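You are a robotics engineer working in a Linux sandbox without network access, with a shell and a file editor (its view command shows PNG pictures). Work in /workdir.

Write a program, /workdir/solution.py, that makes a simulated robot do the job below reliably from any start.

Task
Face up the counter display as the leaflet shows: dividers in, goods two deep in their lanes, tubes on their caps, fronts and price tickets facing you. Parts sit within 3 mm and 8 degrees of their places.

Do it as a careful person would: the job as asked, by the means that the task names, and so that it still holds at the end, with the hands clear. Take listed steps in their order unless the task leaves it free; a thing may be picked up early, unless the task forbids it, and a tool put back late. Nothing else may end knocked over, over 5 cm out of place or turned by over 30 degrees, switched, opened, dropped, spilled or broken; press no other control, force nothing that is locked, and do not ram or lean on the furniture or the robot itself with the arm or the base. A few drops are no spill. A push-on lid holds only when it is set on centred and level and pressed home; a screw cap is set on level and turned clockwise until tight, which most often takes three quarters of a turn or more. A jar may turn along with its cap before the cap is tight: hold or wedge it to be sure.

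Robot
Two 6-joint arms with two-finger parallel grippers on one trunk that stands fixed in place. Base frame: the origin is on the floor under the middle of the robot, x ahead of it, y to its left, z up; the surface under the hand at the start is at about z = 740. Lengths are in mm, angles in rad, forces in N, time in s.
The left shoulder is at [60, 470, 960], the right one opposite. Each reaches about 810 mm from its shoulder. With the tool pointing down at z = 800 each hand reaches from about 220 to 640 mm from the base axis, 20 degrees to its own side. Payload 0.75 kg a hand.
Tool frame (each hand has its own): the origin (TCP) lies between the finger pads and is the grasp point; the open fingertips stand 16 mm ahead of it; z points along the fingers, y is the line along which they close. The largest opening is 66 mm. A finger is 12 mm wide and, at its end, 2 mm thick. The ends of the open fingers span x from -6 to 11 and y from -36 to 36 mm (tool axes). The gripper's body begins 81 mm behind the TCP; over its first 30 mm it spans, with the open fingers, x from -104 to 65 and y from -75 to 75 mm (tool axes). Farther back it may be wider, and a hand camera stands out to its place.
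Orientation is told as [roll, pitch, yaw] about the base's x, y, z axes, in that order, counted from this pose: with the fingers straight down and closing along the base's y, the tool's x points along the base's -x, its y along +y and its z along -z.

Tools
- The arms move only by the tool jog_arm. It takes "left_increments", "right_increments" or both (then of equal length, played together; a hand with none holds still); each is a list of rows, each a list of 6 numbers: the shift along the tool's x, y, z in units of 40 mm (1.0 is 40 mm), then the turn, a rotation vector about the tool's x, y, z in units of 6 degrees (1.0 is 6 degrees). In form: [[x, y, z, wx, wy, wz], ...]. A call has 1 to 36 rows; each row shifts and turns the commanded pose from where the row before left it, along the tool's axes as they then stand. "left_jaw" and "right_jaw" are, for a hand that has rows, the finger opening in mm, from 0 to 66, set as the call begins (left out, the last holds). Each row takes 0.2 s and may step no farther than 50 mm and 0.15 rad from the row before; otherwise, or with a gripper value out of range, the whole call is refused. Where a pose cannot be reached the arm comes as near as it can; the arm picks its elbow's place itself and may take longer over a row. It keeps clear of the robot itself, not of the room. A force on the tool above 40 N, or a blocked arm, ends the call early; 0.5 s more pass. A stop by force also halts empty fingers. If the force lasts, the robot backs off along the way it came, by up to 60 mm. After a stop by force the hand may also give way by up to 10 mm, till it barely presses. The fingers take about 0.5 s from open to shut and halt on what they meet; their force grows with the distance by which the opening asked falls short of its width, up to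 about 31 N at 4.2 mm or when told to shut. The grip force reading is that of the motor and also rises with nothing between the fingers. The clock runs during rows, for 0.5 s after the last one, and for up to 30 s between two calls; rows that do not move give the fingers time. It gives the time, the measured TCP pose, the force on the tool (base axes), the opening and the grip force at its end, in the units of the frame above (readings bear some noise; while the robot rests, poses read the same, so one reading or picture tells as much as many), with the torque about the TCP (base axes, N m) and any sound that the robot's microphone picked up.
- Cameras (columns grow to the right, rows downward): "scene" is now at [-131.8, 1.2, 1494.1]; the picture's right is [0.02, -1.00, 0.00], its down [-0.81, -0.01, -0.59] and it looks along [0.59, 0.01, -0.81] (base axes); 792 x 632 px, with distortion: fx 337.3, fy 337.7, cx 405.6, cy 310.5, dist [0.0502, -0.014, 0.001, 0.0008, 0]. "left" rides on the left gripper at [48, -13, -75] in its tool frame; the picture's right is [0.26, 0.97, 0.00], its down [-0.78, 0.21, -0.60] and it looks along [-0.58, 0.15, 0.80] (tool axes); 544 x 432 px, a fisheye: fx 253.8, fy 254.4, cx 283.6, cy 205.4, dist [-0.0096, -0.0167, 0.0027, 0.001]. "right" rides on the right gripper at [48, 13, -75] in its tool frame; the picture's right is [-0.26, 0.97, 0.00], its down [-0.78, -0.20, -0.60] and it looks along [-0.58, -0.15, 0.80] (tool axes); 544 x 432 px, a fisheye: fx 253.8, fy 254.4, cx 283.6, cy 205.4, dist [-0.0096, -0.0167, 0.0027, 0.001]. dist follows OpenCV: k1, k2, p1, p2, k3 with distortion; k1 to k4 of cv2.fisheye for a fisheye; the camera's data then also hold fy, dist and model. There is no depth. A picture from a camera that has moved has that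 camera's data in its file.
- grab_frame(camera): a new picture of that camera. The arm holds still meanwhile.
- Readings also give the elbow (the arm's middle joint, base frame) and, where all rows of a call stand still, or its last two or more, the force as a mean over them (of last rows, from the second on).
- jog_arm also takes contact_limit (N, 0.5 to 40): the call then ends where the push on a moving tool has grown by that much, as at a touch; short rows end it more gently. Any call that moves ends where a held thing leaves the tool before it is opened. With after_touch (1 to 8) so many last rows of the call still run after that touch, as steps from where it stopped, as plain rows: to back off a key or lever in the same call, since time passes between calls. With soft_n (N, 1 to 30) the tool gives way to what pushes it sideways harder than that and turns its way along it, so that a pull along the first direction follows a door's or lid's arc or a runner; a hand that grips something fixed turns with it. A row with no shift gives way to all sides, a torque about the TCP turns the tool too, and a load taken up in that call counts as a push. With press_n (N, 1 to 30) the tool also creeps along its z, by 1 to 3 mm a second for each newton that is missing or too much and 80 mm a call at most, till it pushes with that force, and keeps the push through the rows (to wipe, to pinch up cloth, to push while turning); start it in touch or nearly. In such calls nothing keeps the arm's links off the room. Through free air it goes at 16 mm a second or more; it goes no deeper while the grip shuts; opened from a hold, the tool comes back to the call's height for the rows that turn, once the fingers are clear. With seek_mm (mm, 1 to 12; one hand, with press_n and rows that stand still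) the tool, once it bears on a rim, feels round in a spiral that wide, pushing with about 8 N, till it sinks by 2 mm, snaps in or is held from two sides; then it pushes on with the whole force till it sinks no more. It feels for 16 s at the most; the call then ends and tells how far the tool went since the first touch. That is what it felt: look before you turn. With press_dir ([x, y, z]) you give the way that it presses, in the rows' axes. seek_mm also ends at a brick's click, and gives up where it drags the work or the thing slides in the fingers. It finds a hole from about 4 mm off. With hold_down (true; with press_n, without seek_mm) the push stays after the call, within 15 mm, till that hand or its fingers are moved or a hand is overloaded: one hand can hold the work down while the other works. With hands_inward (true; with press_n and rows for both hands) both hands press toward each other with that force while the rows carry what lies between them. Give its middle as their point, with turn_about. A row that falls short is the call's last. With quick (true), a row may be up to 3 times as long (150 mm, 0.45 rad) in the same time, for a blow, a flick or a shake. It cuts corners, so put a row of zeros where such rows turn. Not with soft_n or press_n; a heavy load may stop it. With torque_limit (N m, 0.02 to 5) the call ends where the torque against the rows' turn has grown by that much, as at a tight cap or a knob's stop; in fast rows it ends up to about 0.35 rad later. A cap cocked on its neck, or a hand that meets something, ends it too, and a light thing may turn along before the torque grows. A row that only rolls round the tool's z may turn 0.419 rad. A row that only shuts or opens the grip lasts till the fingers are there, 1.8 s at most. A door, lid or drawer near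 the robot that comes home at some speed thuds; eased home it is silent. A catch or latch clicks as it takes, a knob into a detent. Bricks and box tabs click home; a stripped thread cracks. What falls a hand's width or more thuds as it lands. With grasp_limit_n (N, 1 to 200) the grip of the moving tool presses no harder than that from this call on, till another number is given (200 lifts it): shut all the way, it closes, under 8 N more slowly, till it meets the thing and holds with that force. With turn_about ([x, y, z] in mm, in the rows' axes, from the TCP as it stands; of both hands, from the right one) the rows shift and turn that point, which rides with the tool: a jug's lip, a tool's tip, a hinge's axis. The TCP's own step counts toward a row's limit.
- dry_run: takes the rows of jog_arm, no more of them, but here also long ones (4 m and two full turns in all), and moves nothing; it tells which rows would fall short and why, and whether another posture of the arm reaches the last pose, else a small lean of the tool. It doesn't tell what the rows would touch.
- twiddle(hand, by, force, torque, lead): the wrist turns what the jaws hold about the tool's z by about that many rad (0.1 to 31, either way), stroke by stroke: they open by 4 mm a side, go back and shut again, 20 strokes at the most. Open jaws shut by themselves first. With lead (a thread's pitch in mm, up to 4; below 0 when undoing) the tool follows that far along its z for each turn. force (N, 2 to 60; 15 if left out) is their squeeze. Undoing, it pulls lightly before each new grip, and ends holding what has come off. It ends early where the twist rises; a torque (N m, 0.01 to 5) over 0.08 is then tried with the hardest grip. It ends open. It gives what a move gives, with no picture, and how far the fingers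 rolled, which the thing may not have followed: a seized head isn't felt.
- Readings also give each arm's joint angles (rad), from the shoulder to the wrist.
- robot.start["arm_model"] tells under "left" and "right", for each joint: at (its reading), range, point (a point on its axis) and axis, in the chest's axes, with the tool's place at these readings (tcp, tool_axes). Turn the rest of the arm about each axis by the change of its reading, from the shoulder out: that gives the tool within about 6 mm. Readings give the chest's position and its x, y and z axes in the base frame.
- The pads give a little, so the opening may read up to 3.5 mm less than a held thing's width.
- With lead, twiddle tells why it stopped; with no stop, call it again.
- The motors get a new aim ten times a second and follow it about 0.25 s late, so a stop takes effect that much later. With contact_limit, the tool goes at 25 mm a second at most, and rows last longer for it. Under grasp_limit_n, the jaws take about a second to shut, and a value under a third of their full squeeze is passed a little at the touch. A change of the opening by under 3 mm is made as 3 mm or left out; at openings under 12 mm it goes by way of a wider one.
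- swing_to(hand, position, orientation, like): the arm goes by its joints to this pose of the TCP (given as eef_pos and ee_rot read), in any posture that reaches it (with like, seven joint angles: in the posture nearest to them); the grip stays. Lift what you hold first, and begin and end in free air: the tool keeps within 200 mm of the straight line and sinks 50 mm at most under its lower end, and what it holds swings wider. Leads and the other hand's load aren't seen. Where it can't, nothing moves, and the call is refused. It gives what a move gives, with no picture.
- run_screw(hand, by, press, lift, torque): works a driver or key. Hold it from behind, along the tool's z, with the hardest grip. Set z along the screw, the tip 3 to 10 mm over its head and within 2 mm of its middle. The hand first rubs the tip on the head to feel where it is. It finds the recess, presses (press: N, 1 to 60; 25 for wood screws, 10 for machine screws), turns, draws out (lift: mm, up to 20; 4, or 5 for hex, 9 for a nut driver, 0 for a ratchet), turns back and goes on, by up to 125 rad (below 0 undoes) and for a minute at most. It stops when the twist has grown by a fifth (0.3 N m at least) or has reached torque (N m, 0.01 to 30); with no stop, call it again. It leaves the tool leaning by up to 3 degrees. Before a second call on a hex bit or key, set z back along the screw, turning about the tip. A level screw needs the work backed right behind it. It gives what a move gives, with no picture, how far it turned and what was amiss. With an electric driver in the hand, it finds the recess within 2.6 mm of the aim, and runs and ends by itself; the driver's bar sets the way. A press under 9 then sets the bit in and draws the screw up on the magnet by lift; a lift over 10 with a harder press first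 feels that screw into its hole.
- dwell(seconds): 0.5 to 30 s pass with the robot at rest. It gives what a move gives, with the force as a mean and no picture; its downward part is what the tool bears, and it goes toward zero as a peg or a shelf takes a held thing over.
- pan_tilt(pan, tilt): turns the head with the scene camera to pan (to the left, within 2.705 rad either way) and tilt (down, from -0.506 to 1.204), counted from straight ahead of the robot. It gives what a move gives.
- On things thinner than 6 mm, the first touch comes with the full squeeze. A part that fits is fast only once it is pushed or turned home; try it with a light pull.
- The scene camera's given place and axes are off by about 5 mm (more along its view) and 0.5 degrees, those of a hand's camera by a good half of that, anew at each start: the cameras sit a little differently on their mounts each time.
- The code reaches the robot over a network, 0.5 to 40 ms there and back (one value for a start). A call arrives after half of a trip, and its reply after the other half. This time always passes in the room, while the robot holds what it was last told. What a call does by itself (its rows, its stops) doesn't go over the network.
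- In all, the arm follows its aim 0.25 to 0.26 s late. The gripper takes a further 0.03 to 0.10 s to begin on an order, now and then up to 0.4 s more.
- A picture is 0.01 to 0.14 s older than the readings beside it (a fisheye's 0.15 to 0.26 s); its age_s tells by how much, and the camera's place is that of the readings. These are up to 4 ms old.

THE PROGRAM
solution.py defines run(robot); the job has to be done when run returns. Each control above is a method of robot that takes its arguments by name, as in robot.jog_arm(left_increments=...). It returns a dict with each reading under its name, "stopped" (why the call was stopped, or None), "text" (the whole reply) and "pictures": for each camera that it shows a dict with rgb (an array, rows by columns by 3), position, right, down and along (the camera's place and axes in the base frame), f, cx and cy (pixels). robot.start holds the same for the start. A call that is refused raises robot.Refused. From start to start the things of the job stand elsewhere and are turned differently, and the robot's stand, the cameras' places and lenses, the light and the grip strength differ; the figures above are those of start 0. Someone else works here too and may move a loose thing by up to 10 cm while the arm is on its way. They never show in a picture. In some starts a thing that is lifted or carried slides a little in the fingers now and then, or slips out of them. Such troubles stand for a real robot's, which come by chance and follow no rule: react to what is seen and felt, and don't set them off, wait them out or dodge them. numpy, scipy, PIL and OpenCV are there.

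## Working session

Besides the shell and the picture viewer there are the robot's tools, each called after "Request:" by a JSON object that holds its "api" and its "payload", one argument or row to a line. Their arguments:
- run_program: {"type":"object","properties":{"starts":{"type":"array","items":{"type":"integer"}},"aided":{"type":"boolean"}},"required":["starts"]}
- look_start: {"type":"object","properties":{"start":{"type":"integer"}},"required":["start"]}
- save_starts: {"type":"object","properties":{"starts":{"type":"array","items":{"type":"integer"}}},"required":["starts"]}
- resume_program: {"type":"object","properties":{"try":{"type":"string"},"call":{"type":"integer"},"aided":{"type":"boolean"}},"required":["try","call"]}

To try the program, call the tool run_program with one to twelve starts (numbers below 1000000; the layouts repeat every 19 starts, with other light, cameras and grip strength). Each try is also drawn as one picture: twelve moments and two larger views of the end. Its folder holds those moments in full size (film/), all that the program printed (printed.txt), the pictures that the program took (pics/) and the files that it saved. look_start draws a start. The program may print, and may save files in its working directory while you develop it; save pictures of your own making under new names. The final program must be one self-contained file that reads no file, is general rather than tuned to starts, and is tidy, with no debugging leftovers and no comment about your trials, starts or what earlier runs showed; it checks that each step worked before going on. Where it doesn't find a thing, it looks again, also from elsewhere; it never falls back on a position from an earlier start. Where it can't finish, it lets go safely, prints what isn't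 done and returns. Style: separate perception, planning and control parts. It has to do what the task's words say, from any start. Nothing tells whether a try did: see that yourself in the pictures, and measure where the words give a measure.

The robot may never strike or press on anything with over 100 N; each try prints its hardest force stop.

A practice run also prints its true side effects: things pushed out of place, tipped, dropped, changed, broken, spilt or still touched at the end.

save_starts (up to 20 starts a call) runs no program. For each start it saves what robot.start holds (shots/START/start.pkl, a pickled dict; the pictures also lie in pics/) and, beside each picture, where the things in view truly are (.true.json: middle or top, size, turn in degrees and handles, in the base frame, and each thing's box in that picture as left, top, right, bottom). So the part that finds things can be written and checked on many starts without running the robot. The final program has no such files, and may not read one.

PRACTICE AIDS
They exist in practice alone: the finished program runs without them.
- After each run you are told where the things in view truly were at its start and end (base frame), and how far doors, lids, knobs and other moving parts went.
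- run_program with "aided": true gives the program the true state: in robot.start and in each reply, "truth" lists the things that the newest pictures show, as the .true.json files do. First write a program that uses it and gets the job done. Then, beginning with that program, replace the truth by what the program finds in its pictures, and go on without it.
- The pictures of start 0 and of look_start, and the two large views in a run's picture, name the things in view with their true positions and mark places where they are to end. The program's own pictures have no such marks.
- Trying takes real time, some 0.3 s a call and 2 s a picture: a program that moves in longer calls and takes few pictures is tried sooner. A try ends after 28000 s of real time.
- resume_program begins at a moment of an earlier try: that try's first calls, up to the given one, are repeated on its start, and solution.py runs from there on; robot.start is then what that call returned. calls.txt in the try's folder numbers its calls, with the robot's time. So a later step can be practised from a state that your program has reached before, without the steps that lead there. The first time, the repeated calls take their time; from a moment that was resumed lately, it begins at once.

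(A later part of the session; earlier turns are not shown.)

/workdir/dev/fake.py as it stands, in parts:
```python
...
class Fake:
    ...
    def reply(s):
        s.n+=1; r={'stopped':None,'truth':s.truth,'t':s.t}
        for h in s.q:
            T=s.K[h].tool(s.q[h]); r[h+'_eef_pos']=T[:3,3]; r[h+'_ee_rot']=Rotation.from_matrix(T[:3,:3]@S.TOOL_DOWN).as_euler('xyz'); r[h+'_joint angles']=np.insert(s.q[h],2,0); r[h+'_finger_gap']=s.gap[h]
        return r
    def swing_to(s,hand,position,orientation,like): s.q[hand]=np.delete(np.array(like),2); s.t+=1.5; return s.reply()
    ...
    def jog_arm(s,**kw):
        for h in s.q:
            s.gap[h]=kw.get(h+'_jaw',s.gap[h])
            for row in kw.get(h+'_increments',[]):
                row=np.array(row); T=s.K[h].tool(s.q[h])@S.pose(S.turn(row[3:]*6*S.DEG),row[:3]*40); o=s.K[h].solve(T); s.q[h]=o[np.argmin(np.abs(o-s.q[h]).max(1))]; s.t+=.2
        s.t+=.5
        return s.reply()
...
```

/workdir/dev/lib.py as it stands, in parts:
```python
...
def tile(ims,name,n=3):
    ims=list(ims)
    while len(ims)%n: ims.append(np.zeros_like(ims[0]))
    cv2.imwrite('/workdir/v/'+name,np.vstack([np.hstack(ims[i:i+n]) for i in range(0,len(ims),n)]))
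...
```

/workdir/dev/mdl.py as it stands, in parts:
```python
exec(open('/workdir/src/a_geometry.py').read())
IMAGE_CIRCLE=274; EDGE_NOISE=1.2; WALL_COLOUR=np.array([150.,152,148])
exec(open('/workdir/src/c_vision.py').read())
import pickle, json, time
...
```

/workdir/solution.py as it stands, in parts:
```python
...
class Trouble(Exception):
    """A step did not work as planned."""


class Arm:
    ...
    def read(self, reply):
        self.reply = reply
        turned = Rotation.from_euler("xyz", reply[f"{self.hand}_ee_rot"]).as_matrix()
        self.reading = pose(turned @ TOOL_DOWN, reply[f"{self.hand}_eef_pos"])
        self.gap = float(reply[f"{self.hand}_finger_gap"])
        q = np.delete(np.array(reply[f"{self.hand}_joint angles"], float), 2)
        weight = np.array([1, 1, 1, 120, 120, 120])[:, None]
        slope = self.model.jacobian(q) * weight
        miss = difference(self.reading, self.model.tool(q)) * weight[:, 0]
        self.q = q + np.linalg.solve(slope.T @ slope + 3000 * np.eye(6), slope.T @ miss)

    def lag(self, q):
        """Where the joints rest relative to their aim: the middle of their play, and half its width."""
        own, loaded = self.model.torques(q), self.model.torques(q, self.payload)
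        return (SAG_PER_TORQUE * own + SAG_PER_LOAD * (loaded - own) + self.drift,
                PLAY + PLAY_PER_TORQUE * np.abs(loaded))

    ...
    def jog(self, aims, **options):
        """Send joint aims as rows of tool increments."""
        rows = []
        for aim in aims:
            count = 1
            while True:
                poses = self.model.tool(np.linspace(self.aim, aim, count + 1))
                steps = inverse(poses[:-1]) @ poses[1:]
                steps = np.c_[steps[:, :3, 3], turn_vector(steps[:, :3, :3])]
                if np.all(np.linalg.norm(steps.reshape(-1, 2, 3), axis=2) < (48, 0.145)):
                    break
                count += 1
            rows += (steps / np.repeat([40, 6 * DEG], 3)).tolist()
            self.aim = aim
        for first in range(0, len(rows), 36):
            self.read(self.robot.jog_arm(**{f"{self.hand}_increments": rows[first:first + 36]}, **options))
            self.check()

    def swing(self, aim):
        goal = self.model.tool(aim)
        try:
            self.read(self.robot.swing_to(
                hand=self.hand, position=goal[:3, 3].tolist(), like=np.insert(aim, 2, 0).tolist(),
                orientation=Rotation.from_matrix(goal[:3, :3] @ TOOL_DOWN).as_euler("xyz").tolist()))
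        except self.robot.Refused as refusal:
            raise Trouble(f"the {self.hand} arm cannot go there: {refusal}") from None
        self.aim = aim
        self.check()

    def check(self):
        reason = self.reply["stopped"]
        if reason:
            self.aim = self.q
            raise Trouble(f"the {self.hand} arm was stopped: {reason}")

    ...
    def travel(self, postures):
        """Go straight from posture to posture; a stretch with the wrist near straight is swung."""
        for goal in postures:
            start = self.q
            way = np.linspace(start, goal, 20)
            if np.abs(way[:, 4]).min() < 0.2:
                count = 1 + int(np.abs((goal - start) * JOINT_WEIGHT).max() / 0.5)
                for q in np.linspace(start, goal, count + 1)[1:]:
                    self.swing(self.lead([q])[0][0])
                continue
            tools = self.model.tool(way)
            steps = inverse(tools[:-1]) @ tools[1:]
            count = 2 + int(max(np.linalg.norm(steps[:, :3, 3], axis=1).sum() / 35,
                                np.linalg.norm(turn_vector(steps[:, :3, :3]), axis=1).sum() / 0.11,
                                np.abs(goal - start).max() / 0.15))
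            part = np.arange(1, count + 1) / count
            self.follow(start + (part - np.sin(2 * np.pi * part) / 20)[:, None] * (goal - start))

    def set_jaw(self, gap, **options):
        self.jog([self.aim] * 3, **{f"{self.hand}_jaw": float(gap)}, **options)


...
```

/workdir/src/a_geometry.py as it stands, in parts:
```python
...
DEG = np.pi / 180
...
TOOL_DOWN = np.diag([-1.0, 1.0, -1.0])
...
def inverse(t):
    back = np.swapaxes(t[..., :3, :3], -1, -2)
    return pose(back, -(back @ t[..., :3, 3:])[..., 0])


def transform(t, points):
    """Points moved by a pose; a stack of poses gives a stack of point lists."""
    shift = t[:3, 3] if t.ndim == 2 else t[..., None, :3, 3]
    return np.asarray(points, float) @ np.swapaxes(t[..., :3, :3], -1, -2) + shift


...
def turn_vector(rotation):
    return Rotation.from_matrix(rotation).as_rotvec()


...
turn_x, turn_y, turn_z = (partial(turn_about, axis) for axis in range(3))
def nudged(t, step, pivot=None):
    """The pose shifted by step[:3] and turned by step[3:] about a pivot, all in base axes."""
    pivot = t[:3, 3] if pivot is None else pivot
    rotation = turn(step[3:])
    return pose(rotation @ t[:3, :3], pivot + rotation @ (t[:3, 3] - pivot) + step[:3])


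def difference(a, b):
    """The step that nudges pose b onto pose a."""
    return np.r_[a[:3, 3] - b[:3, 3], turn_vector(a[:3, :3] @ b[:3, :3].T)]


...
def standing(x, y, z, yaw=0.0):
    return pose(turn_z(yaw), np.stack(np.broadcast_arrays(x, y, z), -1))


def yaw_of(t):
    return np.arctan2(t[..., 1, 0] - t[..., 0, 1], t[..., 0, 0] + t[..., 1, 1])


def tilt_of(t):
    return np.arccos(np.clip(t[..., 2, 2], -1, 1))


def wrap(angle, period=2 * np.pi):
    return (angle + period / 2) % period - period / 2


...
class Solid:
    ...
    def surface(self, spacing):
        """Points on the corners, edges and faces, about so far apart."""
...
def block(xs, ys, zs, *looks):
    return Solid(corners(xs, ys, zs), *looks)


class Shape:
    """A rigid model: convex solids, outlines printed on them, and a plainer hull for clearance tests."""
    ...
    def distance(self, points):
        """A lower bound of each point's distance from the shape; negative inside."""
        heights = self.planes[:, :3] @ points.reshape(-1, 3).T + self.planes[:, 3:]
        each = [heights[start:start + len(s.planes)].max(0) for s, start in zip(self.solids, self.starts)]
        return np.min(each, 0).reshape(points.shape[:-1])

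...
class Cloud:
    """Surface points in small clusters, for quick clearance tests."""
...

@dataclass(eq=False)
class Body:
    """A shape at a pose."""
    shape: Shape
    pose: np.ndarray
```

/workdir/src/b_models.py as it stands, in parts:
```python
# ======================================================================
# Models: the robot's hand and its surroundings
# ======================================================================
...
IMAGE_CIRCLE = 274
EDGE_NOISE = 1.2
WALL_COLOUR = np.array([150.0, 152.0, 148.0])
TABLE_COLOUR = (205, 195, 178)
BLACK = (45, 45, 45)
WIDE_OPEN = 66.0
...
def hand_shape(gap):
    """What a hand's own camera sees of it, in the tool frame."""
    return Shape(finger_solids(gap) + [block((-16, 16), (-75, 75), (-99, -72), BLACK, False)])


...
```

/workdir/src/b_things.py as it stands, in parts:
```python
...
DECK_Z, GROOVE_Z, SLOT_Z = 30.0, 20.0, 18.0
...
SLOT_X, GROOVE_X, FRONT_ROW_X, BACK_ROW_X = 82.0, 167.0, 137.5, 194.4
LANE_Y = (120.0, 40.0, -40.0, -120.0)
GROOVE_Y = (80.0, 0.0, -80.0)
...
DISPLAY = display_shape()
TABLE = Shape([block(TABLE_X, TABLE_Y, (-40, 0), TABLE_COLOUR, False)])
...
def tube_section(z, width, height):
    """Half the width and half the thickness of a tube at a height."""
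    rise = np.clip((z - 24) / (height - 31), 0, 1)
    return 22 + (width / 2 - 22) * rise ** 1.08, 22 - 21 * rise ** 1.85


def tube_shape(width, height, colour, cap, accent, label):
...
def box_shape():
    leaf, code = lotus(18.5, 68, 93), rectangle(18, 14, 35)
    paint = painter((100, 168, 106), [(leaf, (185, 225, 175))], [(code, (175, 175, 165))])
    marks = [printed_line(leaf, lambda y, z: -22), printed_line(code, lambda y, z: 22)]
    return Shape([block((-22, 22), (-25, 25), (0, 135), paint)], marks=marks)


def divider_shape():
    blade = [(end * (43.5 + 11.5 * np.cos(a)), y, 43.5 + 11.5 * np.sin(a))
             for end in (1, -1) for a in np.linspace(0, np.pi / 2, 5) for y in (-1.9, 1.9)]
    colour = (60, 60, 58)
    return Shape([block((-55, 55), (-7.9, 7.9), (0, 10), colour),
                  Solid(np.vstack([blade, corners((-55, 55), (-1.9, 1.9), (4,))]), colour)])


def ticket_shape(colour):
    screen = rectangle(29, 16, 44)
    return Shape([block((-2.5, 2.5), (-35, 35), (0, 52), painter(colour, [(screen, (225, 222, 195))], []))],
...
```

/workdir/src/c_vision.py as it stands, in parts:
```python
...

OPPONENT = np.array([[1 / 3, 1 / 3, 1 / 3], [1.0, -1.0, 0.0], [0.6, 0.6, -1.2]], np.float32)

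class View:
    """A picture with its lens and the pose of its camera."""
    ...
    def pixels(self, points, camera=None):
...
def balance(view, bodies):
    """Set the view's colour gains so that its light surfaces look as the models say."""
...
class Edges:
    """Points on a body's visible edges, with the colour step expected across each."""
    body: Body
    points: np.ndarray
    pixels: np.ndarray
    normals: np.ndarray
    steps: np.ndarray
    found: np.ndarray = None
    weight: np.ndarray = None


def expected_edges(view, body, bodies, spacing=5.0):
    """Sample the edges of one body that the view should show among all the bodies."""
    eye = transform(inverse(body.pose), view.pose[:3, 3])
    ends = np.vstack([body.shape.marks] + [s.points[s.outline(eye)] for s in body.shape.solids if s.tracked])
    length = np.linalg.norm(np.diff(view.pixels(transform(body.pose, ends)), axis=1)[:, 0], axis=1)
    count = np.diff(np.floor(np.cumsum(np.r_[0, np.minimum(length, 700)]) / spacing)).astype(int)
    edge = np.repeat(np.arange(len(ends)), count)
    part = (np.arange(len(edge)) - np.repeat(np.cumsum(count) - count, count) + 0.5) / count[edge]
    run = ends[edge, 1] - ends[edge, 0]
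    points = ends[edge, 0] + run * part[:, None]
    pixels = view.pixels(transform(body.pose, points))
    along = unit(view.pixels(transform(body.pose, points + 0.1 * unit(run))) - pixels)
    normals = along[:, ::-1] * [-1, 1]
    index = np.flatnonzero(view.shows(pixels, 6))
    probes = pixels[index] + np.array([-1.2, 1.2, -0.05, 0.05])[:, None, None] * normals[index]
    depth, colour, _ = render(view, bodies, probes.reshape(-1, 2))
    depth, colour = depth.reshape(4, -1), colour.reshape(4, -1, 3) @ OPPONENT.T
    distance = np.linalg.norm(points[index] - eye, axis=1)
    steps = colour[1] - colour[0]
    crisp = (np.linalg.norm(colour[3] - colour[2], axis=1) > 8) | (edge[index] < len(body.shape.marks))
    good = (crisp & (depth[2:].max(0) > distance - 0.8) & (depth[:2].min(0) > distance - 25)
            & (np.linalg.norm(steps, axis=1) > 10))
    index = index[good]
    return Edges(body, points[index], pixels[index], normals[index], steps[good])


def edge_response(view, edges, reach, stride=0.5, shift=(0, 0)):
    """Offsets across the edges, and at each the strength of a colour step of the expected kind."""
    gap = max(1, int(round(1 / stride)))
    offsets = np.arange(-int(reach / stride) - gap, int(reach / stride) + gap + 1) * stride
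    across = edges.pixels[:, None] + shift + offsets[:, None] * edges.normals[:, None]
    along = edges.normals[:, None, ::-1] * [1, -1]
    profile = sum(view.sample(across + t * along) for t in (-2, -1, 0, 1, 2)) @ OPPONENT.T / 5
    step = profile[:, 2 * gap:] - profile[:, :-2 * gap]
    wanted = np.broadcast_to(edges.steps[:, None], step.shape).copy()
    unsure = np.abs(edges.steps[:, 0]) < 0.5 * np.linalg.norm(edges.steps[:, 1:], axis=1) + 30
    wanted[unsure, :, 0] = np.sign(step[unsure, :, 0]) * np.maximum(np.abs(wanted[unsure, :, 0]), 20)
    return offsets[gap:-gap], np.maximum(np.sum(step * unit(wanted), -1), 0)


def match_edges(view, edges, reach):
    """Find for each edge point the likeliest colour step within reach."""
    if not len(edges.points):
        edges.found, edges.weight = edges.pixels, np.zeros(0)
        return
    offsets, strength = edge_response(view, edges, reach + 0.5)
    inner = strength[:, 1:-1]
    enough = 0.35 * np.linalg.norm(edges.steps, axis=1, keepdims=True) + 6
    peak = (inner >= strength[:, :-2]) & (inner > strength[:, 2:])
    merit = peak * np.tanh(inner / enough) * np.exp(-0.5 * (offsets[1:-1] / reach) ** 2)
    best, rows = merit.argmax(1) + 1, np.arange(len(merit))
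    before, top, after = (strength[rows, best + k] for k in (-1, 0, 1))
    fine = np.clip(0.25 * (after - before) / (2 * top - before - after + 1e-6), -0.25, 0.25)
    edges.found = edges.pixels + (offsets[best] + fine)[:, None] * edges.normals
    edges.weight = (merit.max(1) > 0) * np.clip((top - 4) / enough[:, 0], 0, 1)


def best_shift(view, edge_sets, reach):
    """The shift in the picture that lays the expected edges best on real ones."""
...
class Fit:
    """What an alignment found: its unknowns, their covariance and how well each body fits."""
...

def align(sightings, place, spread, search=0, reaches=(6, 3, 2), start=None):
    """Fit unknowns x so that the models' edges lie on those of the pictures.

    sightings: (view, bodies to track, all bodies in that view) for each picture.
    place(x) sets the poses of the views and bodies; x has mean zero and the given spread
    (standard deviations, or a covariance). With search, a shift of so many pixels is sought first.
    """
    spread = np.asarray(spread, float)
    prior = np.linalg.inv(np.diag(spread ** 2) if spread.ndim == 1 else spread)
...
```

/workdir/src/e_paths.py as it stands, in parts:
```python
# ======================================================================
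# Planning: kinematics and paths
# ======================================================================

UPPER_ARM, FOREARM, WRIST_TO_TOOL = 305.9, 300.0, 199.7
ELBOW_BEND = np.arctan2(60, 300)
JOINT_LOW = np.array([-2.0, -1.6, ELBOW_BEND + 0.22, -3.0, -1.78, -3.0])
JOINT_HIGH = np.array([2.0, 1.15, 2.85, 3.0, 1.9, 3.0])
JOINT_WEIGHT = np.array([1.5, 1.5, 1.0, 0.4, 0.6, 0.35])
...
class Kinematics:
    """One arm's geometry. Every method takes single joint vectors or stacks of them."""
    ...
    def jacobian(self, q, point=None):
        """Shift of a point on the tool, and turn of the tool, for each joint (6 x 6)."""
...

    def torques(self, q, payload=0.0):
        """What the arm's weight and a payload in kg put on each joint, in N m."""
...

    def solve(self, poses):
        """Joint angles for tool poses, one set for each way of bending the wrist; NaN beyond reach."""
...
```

```bash
cd /workdir; python - <<'E'
import re
# ---- geometry: Body with a carrier
p='src/a_geometry.py'; s=open(p).read()
s=s[:s.index('@dataclass(eq=False)\nclass Body')]+'''@dataclass(eq=False)
class Body:
    """A shape at a pose, which is counted from the body that carries it, if one does."""
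    shape: Shape
    local: np.ndarray
    carrier: "Body" = None

    @property
    def pose(self):
        return self.local if self.carrier is None else self.carrier.pose @ self.local

    @property
    def centre(self):
        return transform(self.pose, self.shape.centre)

    def nudge(self, step):
        self.local = nudged(self.local, step)

    def hand_over(self, carrier):
        self.local = self.pose if carrier is None else inverse(carrier.pose) @ self.pose
        self.carrier = carrier
'''
open(p,'w').write(s)

# ---- kinematics move to the models
p='src/e_paths.py'; s=open(p).read()
kin=s[s.index('UPPER_ARM, FOREARM'):s.index('@dataclass\nclass Mover')]
s=s.replace(kin,'').replace('# Planning: kinematics and paths','# Planning: paths')
kin=kin.replace('JOINT_LOW = np.array([-2.0, -1.6, ELBOW_BEND + 0.22, -3.0, -1.78, -3.0])','JOINT_LOW = np.array([-2.0, -1.6, ELBOW_BEND + 0.22, -2.95, -1.73, -2.95])').replace('JOINT_HIGH = np.array([2.0, 1.15, 2.85, 3.0, 1.9, 3.0])','JOINT_HIGH = np.array([2.0, 1.12, 2.85, 2.95, 1.9, 2.95])')
open(p,'w').write(s.replace('====\n\n@dataclass','====\n\n@dataclass'))
p='src/b_models.py'; s=open(p).read()
s=s.replace("# Models: the robot's hand and its surroundings","# Models: the robot")
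s=s.replace('EDGE_NOISE = 1.2\n','')
s+='''
'''+kin.rstrip('\n')+'\n'
open(p,'w').write(s)

# ---- vision: reach and noise for each edge point
p='src/c_vision.py'; s=open(p).read()
s=s.replace('''    steps: np.ndarray
    found''','''    steps: np.ndarray
    noise: np.ndarray
    found''')
s=s.replace('''    index = index[good]
    return Edges(body, points[index], pixels[index], normals[index], steps[good])''','''    index = index[good]
    noise = np.hypot(1.0, MODEL_ERROR * view.focal[0] / distance[good])
    return Edges(body, points[index], pixels[index], normals[index], steps[good], noise)''')
s=s.replace('OPPONENT = np.array','MODEL_ERROR = 0.4\nOPPONENT = np.array')
s=s.replace('def edge_response(view, edges, reach, stride=0.5, shift=(0, 0)):','def edge_response(view, edges, reach):')
s=s.replace('''    gap = max(1, int(round(1 / stride)))
    offsets = np.arange(-int(reach / stride) - gap, int(reach / stride) + gap + 1) * stride
    across = edges.pixels[:, None] + shift + offsets''','''    offsets = np.arange(-int(2 * reach) - 3, int(2 * reach) + 4) / 2
    across = edges.pixels[:, None] + offsets''')
s=s.replace('profile[:, 2 * gap:] - profile[:, :-2 * gap]','profile[:, 4:] - profile[:, :-4]').replace('return offsets[gap:-gap]','return offsets[2:-2]')
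s=s.replace('"""Find for each edge point the likeliest colour step within reach."""','"""Find for each edge point the likeliest colour step within its reach."""')
s=s.replace('edge_response(view, edges, reach + 0.5)','edge_response(view, edges, reach.max())')
s=s.replace('''    merit = peak * np.tanh(inner / enough) * np.exp(-0.5 * (offsets[1:-1] / reach) ** 2)''','''    far = np.abs(offsets[1:-1]) / reach[:, None]
    merit = peak * (far <= 1) * np.tanh(inner / enough) * np.exp(-0.5 * far ** 2)''')
s=s[:s.index('def align(')]+'''def align(sightings, place, covariance, search=0, doubts=(2.0, 1.0, 0.5, 0.2, 0.0)):
    """Fit unknowns x, of mean zero and the given covariance, so that the models' edges lie on the pictures'.

    sightings: (view, bodies to track, all bodies in that view) for each picture.
    place(x) sets the poses of the views and bodies. Each round looks for edges within so many standard
    deviations as its doubt says. With search, a shift of up to so many pixels is sought first.
    """
    prior, probe = np.linalg.inv(covariance), 1e-3 * np.sqrt(np.diag(covariance))
    x = np.zeros(len(prior))

    def across(values):
        place(values)
        return np.concatenate([np.sum(view.pixels(transform(e.body.pose, e.points)) * e.normals, 1) for view, e in sets])

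    for doubt in ((None,) if search else ()) + tuple(doubts):
        place(x)
        sets = [(view, expected_edges(view, body, bodies)) for view, tracked, bodies in sightings for body in tracked]
        ends = np.cumsum([len(e.points) for _, e in sets])[:-1]
        here = across(x)
        slopes = np.stack([(across(x + p * d) - here) / p for p, d in zip(probe, np.eye(len(x)))], 1)
        noise = np.concatenate([e.noise for _, e in sets])
        if doubt is None:
            reach = np.full(len(noise), 10.0)
            for view, _, _ in sightings:
                own = [e for v, e in sets if v is view]
                shift = best_shift(view, own, search)
                for edges in own:
                    edges.found, edges.weight = edges.pixels + shift, np.ones(len(edges.pixels))
        else:
            reach = 2 * noise + doubt * np.minimum(np.sqrt(np.sum(slopes @ covariance * slopes, 1)), 12)
            for (view, edges), part in zip(sets, np.split(reach, ends)):
                match_edges(view, edges, part)
        weight = np.concatenate([e.weight for _, e in sets])
        error = here - np.concatenate([np.sum(e.found * e.normals, 1) for _, e in sets])
        for width in (0.8, 0.6, 0.45, 0.35, 0.3):
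            trust = weight / (1 + (error / (width * reach)) ** 2) ** 2 / (0.6 * reach) ** 2
            information = slopes.T @ (slopes * trust[:, None]) + prior
            step = -np.linalg.solve(information, slopes.T @ (trust * error) + prior @ x)
            x, error = x + step, error + slopes @ step
    place(x)
    support, count = {}, {}
    for (_, edges), good in zip(sets, np.split(weight * (np.abs(error) < 1.2 * noise), ends)):
        support[edges.body] = support.get(edges.body, 0) + good.sum()
        count[edges.body] = count.get(edges.body, 0) + len(good)
    return Fit(x, np.linalg.inv(information), {b: support[b] / max(count[b], 1) for b in count}, count)
'''
open(p,'w').write(s)
E
cat >> src/b_things.py <<'E'


@dataclass
class Grasp:
    """A tool pose in a thing's frame, with the finger gap around the thing and on it."""
    pose: np.ndarray
    gap: float
    width: float
    cost: float


def grasps_at(point, azimuths, tilts, gap, width, cost=0.0):
    """Grasps with the fingers closing level; the tool leans toward an azimuth, camera uppermost."""
    return [Grasp(pose(turn_z(a * DEG) @ turn_y(-t * DEG) @ turn_x(np.pi), point), gap, width,
                  cost + (t < 0) * 0.4 + abs(wrap(a, 90)) / 15)
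            for a in azimuths for t in tilts]


def tube_grasps(width, height):
    across = 2 * tube_section(92, width, height)[0]
    return (grasps_at((0, 0, 92), (0, 180, 12, -12, 168, 192), (56, 62, 68, 75, 82), WIDE_OPEN, across)
            + grasps_at((0, 0, height + 1), (90, -90), (-25, -12, 0, 12, 25), 28, 3, 0.2)
            + grasps_at((0, 0, height - 6), (90, -90), (38, 50, 62, 74, 86), 28, 3, 0.6))


def box_grasps():
    tilts = (-25, -12, 0, 12, 25, 38, 50, 62, 74, 86)
    return (grasps_at((0, 0, 116), (0, 180), tilts, WIDE_OPEN, 50) + grasps_at((0, 0, 116), (90, -90), tilts, 62, 44, 0.2))


def divider_grasps():
    return [g for x in (0, -25, 25) for g in grasps_at((x, 0, 47), (0, 180), (-20, 0, 15, 30, 42, 54), 28, 3.8, abs(x) / 40)]


def ticket_grasps():
    return [g for y in (0, -18, 18) for g in grasps_at((0, y, 50), (90, -90), (-20, 0, 15, 30, 42, 54, 66), 22, 5, abs(y) / 30)]


@dataclass(eq=False)
class Kind:
    """A sort of thing: its looks, how to take it, its mass in kg and the turn after which it looks the same."""
    name: str
    shape: Shape
    grasps: list
    mass: float
    period: float = 2 * np.pi

    @cached_property
    def cloud(self):
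        return Cloud(np.vstack([solid.surface(7) for solid in self.shape.hull.solids]))

    @cached_property
    def tools(self):
        return np.array([grasp.pose for grasp in self.grasps])


def tube(name, width, height, mass, *colours):
    return Kind(f"{name} tube", tube_shape(width, height, *colours), tube_grasps(width, height), mass)


DIVIDER = Kind("lane divider", divider_shape(), divider_grasps(), 0.03, np.pi)
GOODS = (tube("orange", 67, 190, 0.1, (330, 155, 55), (100, 120, 95), (95, 125, 98), (310, 295, 260)),
         tube("navy", 70, 200, 0.1, (65, 82, 135), (190, 135, 110), (240, 175, 150), (280, 277, 268)),
         tube("white", 66, 170, 0.1, (270, 274, 258), (120, 93, 72), (122, 175, 110), (240, 260, 222)),
         Kind("green serum box", box_shape(), box_grasps(), 0.1))
TICKETS = tuple(Kind(f"{name} price ticket", ticket_shape(colour), ticket_grasps(), 0.02) for name, colour in
                [("orange", (290, 140, 65)), ("blue", (60, 80, 190)), ("white", (250, 250, 240)), ("green", (85, 160, 95))])


@dataclass(eq=False)
class Place:
    """Where a kind of thing belongs in the display, in which step, and from how high it is lowered there."""
    name: str
    kind: Kind
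    local: np.ndarray
    step: int
    lift: float


PLACES = ([Place(f"groove {n}", DIVIDER, standing(GROOVE_X, y, GROOVE_Z), 1, 38) for n, y in enumerate(GROOVE_Y, 1)]
          + [Place(f"{row} of lane {n}", kind, standing(x, y, DECK_Z), step, 56)
             for row, x, step in (("back", BACK_ROW_X, 2), ("front", FRONT_ROW_X, 3))
             for n, (kind, y) in enumerate(zip(GOODS, LANE_Y), 1)]
          + [Place(f"slot {n}", kind, standing(SLOT_X, y, SLOT_Z), 4, 30) for n, (kind, y) in enumerate(zip(TICKETS, LANE_Y), 1)])


@dataclass(eq=False)
class Thing(Body):
    """One of the things of the job; place is set once it has been put there."""
    kind: Kind = None
    place: Place = None
    missing: bool = False
E
cat > src/d_belief.py <<'E'


# ======================================================================
# Perception: what is where
# ======================================================================

RESTING = np.array([1, 1, 0.02, 0.0003, 0.0003, 0.015])
FREE = np.array([1, 1, 1, 0.015, 0.015, 0.015])
PICTURE_NOISE = np.array([0.12, 0.12, 0.12, 0.001, 0.001, 0.001])


class Belief:
    """A Kalman filter over all that is uncertain. Each owner keeps its own mean and is nudged from here."""

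    def __init__(self):
        self.rows, self.covariance = {}, np.zeros((0, 0))

    def reset(self, owner, spread):
        if owner not in self.rows:
            self.rows[owner] = len(self.covariance) + np.arange(len(spread))
            self.covariance = np.pad(self.covariance, (0, len(spread)))
        self.loosen(owner, spread, np.zeros(len(spread)))

    def loosen(self, owner, spread, keep=None):
        rows = self.rows[owner]
        if keep is not None:
            self.covariance[rows] *= keep[:, None]
            self.covariance[:, rows] *= keep
        self.covariance[rows, rows] += np.square(spread)

    def project(self, slopes):
        """The map from the state to the owners' pose errors, and their covariance as one picture sees them."""
        projection = np.zeros((6 * len(slopes), len(self.covariance)))
        for index, (owner, slope) in enumerate(slopes.items()):
            projection[6 * index:6 * index + 6, self.rows[owner]] = slope
        return projection, projection @ self.covariance @ projection.T + np.diag(np.tile(PICTURE_NOISE ** 2, len(slopes)))

    def absorb(self, projection, before, fit):
        gain = np.linalg.solve(before, projection @ self.covariance).T
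        self.covariance -= gain @ (before - fit.covariance) @ gain.T
        self.covariance = (self.covariance + self.covariance.T) / 2
        step = gain @ fit.x
        for owner, rows in self.rows.items():
            owner.nudge(step[rows])


class HandSense:
    """Where a hand and its camera truly are: the motors' readings plus errors learned from pictures.

    The errors are the joints' zeros, their bending under load, a shift and turn of the tool, a shift and
    tilt of the shoulder, and a passing part that is forgotten as the arm moves.
    """
    DOUBT = np.r_[0.012, 0.012, 0.018, 0.04, 0.03, 0.05, 0.001, 0.005, 0.006, 0.006, [1.0] * 3, [0.004] * 3,
                  [2.5] * 3, [0.002] * 2, 0.0015, 0.0015, 0.002, 0.003, 0.003, 0.003]

    def __init__(self, hand, belief):
        self.name, self.model, self.belief = hand, Kinematics(hand), belief
        self.errors, self.payload = np.zeros(len(self.DOUBT)), 0.0
        self.motors = self.last_seen = np.zeros(6)
        self.body = Body(hand_shape(WIDE_OPEN), pose())
        self.mount = pose()
        belief.reset(self, self.DOUBT)

    def effects(self, q):
        """How each error shows in the joint angles."""
        tool, slope, none = self.model.tool(q), self.model.jacobian(q), np.zeros((3, 3))
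        tilts = np.vstack([np.cross(np.eye(3)[:2], tool[:3, 3] - self.model.shoulder).T, np.eye(3)[:, :2]])
        twists = np.c_[np.block([[tool[:3, :3], none], [none, tool[:3, :3]]]), np.eye(6)[:, :3], tilts]
        weighted = slope.T * [1, 1, 1, 4e4, 4e4, 4e4]
        return np.c_[np.eye(6), np.diag(self.model.torques(q, self.payload))[:, 1:5],
                     np.linalg.solve(weighted @ slope + 30 * np.eye(6), weighted @ twists), np.eye(6)]

    def motors_for(self, q):
        """The readings at which the arm truly has a posture."""
        return q - self.effects(q) @ self.errors

    def update(self):
        self.q = self.motors
        for _ in range(2):
            self.q = self.motors + self.q - self.motors_for(self.q)
        self.body.local = self.model.tool(self.q)

    def nudge(self, step):
        self.errors += step
        self.update()

    def age(self):
        """Forget the passing errors as far as the arm has moved since its last picture."""
        keep = np.ones(len(self.DOUBT))
        keep[-6:] = 0.97 * np.exp(-np.linalg.norm(self.motors - self.last_seen) / 0.6)
        self.belief.loosen(self, self.DOUBT * np.sqrt(1.00002 - keep ** 2), keep)
        self.last_seen = self.motors
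        self.nudge(self.errors * (keep - 1))

    def slope(self):
        return self.model.jacobian(self.q) @ self.effects(self.q)

    def find_mount(self, picture, reading):
        """Place the camera on the hand by the open fingers in its picture."""
        view, fingers = View(picture), Body(hand_shape(WIDE_OPEN), pose())
        view.gain = np.full(3, 190 / np.percentile(view.rgb, 85))
        told = inverse(reading) @ view.pose

        def place(x):
            view.pose = nudged(told, x)
        align([(view, [fingers], [fingers])], place, np.diag(np.repeat([2.0, 0.003], 3) ** 2), 0, (2, 1.5, 1, 0.5, 0.2, 0))
        self.mount = view.pose


class HeadSense:
    """Where the scene camera truly is."""
    name, mount = "scene", pose()

    def __init__(self, picture, belief):
        self.body = Body(Shape([block((-1, 1), (-1, 1), (-9, -8), BLACK, False)]), View(picture).pose)
        self.nudge = self.body.nudge
        belief.reset(self, np.repeat([5.0, 0.009], 3))

    def age(self):
        pass

    @staticmethod
    def slope():
        return np.eye(6)


class Scene:
    """The display, the things and the rest of the table as the pictures have shown them."""

    def __init__(self):
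        self.belief = Belief()
        self.display = Body(DISPLAY, pose())
        self.table = Body(TABLE, pose(), self.display)
        self.things, self.backdrop = [], []

    def bodies(self, but=()):
        return [b for b in [self.display, self.table] + self.backdrop + [t for t in self.things if not t.missing] if b not in but]

    def where(self, place):
        return self.display.pose @ place.local

    def offset(self, thing, place):
        """How far a thing's foot is from a place, and by which angle it is turned or tilted against it."""
        off = inverse(self.where(place)) @ thing.pose
        return np.linalg.norm(off[:3, 3]), max(abs(wrap(yaw_of(off), thing.kind.period)), tilt_of(off))

    def add(self, kind, at, spread):
        self.things.append(Thing(kind.shape, at, kind=kind))
        self.belief.reset(self.things[-1], spread)
        return self.things[-1]

    def fit(self, sense, view, tracked, bodies, search):
        """Align a picture with the models; the scene itself stays as it is."""
        movers = [sense.body] + tracked
        origins = [body.local for body in movers]
        projection, covariance = self.belief.project({sense: sense.slope(), **{body: np.eye(6) for body in tracked}})

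        def place(x):
            for body, origin, step in zip(movers, origins, x.reshape(-1, 6)):
                body.local = nudged(origin, step)
            view.pose = sense.body.pose @ sense.mount
        fit = align([(view, tracked, bodies)], place, covariance, search, (1, 0.6, 0.3, 0.15, 0, 0) if search else (2.2, 1, 0.4, 0, 0))
        place(0 * fit.x)
        return projection, covariance, fit

    def observe(self, sense, view, others=(), reach=430):
        """Learn from a picture. Gives for each body that should show clearly whether it does."""
        sense.age()
        view.pose = sense.body.pose @ sense.mount
        bodies = self.bodies() + [sense.body, *others]
        balance(view, bodies)
        near = [b for b in [self.display] + self.things
                if b in bodies and np.linalg.norm(b.centre - view.pose[:3, 3]) < reach + b.shape.radius]
        tracked = [b for b in near if len(expected_edges(view, b, bodies).points) >= 10]
        for body in tracked:
            if body is not self.display:
                self.belief.loosen(body, 0.15 * (RESTING if body.carrier is None else FREE))
        seen = {}
        while tracked:
            tries = [self.fit(sense, view, tracked, bodies, 0)]
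            if overall(tries[0][2]) < 0.6:
                tries.append(self.fit(sense, view, tracked, bodies, 40))
            projection, covariance, fit = max(tries, key=lambda result: overall(result[2]))
            seen.update({b: fit.support[b] for b in tracked if fit.count[b] >= 20})
            if min(fit.support.values()) >= 0.4:
                self.belief.absorb(projection, covariance, fit)
                break
            tracked = [b for b in tracked if fit.support[b] >= 0.4]
        view.pose = sense.body.pose @ sense.mount
        return seen


def overall(fit):
    return sum(fit.support[b] * n for b, n in fit.count.items()) / max(sum(fit.count.values()), 1)
E
cat > src/g_arm.py <<'E'


# ======================================================================
# Control: one arm
# ======================================================================

SAG_PER_TORQUE = np.array([0.0, 2.85, 1.55, 11.0, 5.0, 0.0]) * 1e-3
SAG_PER_LOAD = np.array([0.0, 10.0, 8.0, 10.0, 10.0, 0.0]) * 1e-3
PLAY = np.array([3.5, 8.5, 6.0, 4.2, 4.2, 4.0]) * 1e-3
PLAY_PER_TORQUE = np.array([0.0, 1.4, 0.7, 0.0, 0.0, 0.0]) * 1e-3


class Trouble(Exception):
    """A step did not work as planned."""


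class Arm:
    """Moves one arm through true postures, leading its motors by their errors, sag and friction."""

    def __init__(self, robot, sense):
        self.robot, self.sense = robot, sense
        self.hand, self.model = sense.name, sense.model
        self.drift, self.ripple = np.zeros(6), np.zeros(6)
        self.read(robot.start)
        self.aim = None

    @property
    def q(self):
        return self.sense.q

    @property
    def pose(self):
        return self.sense.body.pose

    def read(self, reply):
        self.reply = reply
        turned = Rotation.from_euler("xyz", reply[f"{self.hand}_ee_rot"]).as_matrix()
        self.reading = pose(turned @ TOOL_DOWN, reply[f"{self.hand}_eef_pos"])
        self.gap = float(reply[f"{self.hand}_finger_gap"])
        q = np.delete(np.array(reply[f"{self.hand}_joint angles"], float), 2)
        weight = np.array([1, 1, 1, 120, 120, 120])[:, None]
        slope = self.model.jacobian(q) * weight
        miss = difference(self.reading, self.model.tool(q)) * weight[:, 0]
        self.sense.motors = q + np.linalg.solve(slope.T @ slope + 3000 * np.eye(6), slope.T @ miss)
        self.sense.body.shape = hand_shape(round(self.gap))
        self.sense.update()

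    def lag(self, q):
        """Where the joints rest relative to their aim: the middle of their play, and half its width."""
        own, loaded = self.model.torques(q), self.model.torques(q, self.sense.payload)
        return (SAG_PER_TORQUE * own + SAG_PER_LOAD * (loaded - own) + self.drift + self.ripple,
                PLAY + PLAY_PER_TORQUE * np.abs(loaded))

    def lead(self, path):
        """Aims that draw the motors along a path, and the way each goes last."""
        aims, way, last = [], np.zeros(6), self.sense.motors.copy()
        for q in path:
            moves = np.abs(q - last) > 6e-4
            way[moves], last[moves] = np.sign(q - last)[moves], q[moves]
            middle, play = self.lag(q)
            aims.append(q - middle + way * play)
        return aims, way

    def hold(self):
        """The aim that leaves the motors where they are."""
        return self.sense.motors - self.lag(self.sense.motors)[0]

    def jog(self, aims, **options):
        """Send motor aims as rows of tool increments."""
        if self.aim is None:
            self.swing(self.hold())
        rows = []
        for aim in aims:
            for count in itertools.count(1):
                poses = self.model.tool(np.linspace(self.aim, aim, count + 1))
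                steps = inverse(poses[:-1]) @ poses[1:]
                steps = np.c_[steps[:, :3, 3], turn_vector(steps[:, :3, :3])]
                if np.all(np.linalg.norm(steps.reshape(-1, 2, 3), axis=2) < (48, 0.145)):
                    break
            rows += (steps / np.repeat([40, 6 * DEG], 3)).tolist()
            self.aim = aim
        for first in range(0, len(rows), 36):
            self.read(self.robot.jog_arm(**{f"{self.hand}_increments": rows[first:first + 36]}, **options))
            self.check()

    def swing(self, aim):
        goal = self.model.tool(aim)
        try:
            self.read(self.robot.swing_to(
                hand=self.hand, position=goal[:3, 3].tolist(), like=np.insert(aim, 2, 0).tolist(),
                orientation=Rotation.from_matrix(goal[:3, :3] @ TOOL_DOWN).as_euler("xyz").tolist()))
        except self.robot.Refused as refusal:
            raise Trouble(f"the {self.hand} arm cannot go there: {refusal}") from None
        self.aim = aim
        self.check()

    def check(self):
        reason = self.reply["stopped"]
        if reason:
            self.aim = None
            raise Trouble(f"the {self.hand} arm was stopped: {reason}")

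    def follow(self, postures, free=True):
        """Pass through postures, one a row, and rest in the middle of the joints' play; learn from a free move."""
        path, start = [self.sense.motors_for(q) for q in postures], self.sense.motors
        self.ripple *= np.exp(-np.abs(path[-1] - start) / 0.1)
        aims, way = self.lead(path)
        self.jog([start + aims[0] - path[0]] + aims + [aims[-1], path[-1] - self.lag(path[-1])[0]])
        if free:
            miss = np.abs(way) * np.clip(self.sense.motors - path[-1], -0.02, 0.02)
            self.drift += 0.1 * miss
            self.ripple += 0.5 * miss

    def slide(self, *poses, step=8.0, free=True):
        """Move the tool along straight lines through poses."""
        path = [self.q]
        for goal in poses:
            line = self.model.line(path[-1], goal, step)
            if line is None:
                raise Trouble(f"the {self.hand} arm cannot follow a straight line there")
            path += list(line)
        self.follow(path[1:], free)

    def travel(self, postures):
        """Go straight from posture to posture; a stretch with the wrist near straight is swung."""
        for goal in postures:
            start = self.q
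            way = np.linspace(start, goal, 20)
            if np.abs(way[:, 4]).min() < 0.25:
                count = 1 + int(np.abs((goal - start) * JOINT_WEIGHT).max() / 0.5)
                for q in np.linspace(start, goal, count + 1)[1:]:
                    self.swing(self.lead([self.sense.motors_for(q)])[0][0])
                continue
            tools = self.model.tool(way)
            steps = inverse(tools[:-1]) @ tools[1:]
            count = 2 + int(max(np.linalg.norm(steps[:, :3, 3], axis=1).sum() / 35,
                                np.linalg.norm(turn_vector(steps[:, :3, :3]), axis=1).sum() / 0.11,
                                np.abs(goal - start).max() / 0.15))
            part = np.arange(1, count + 1) / count
            self.follow(start + (part - np.sin(2 * np.pi * part) / 20)[:, None] * (goal - start))

    def set_jaw(self, gap, **options):
        self.jog([self.hold()] * 4, **{f"{self.hand}_jaw": float(gap)}, **options)
E
```

```text
(no output)
```

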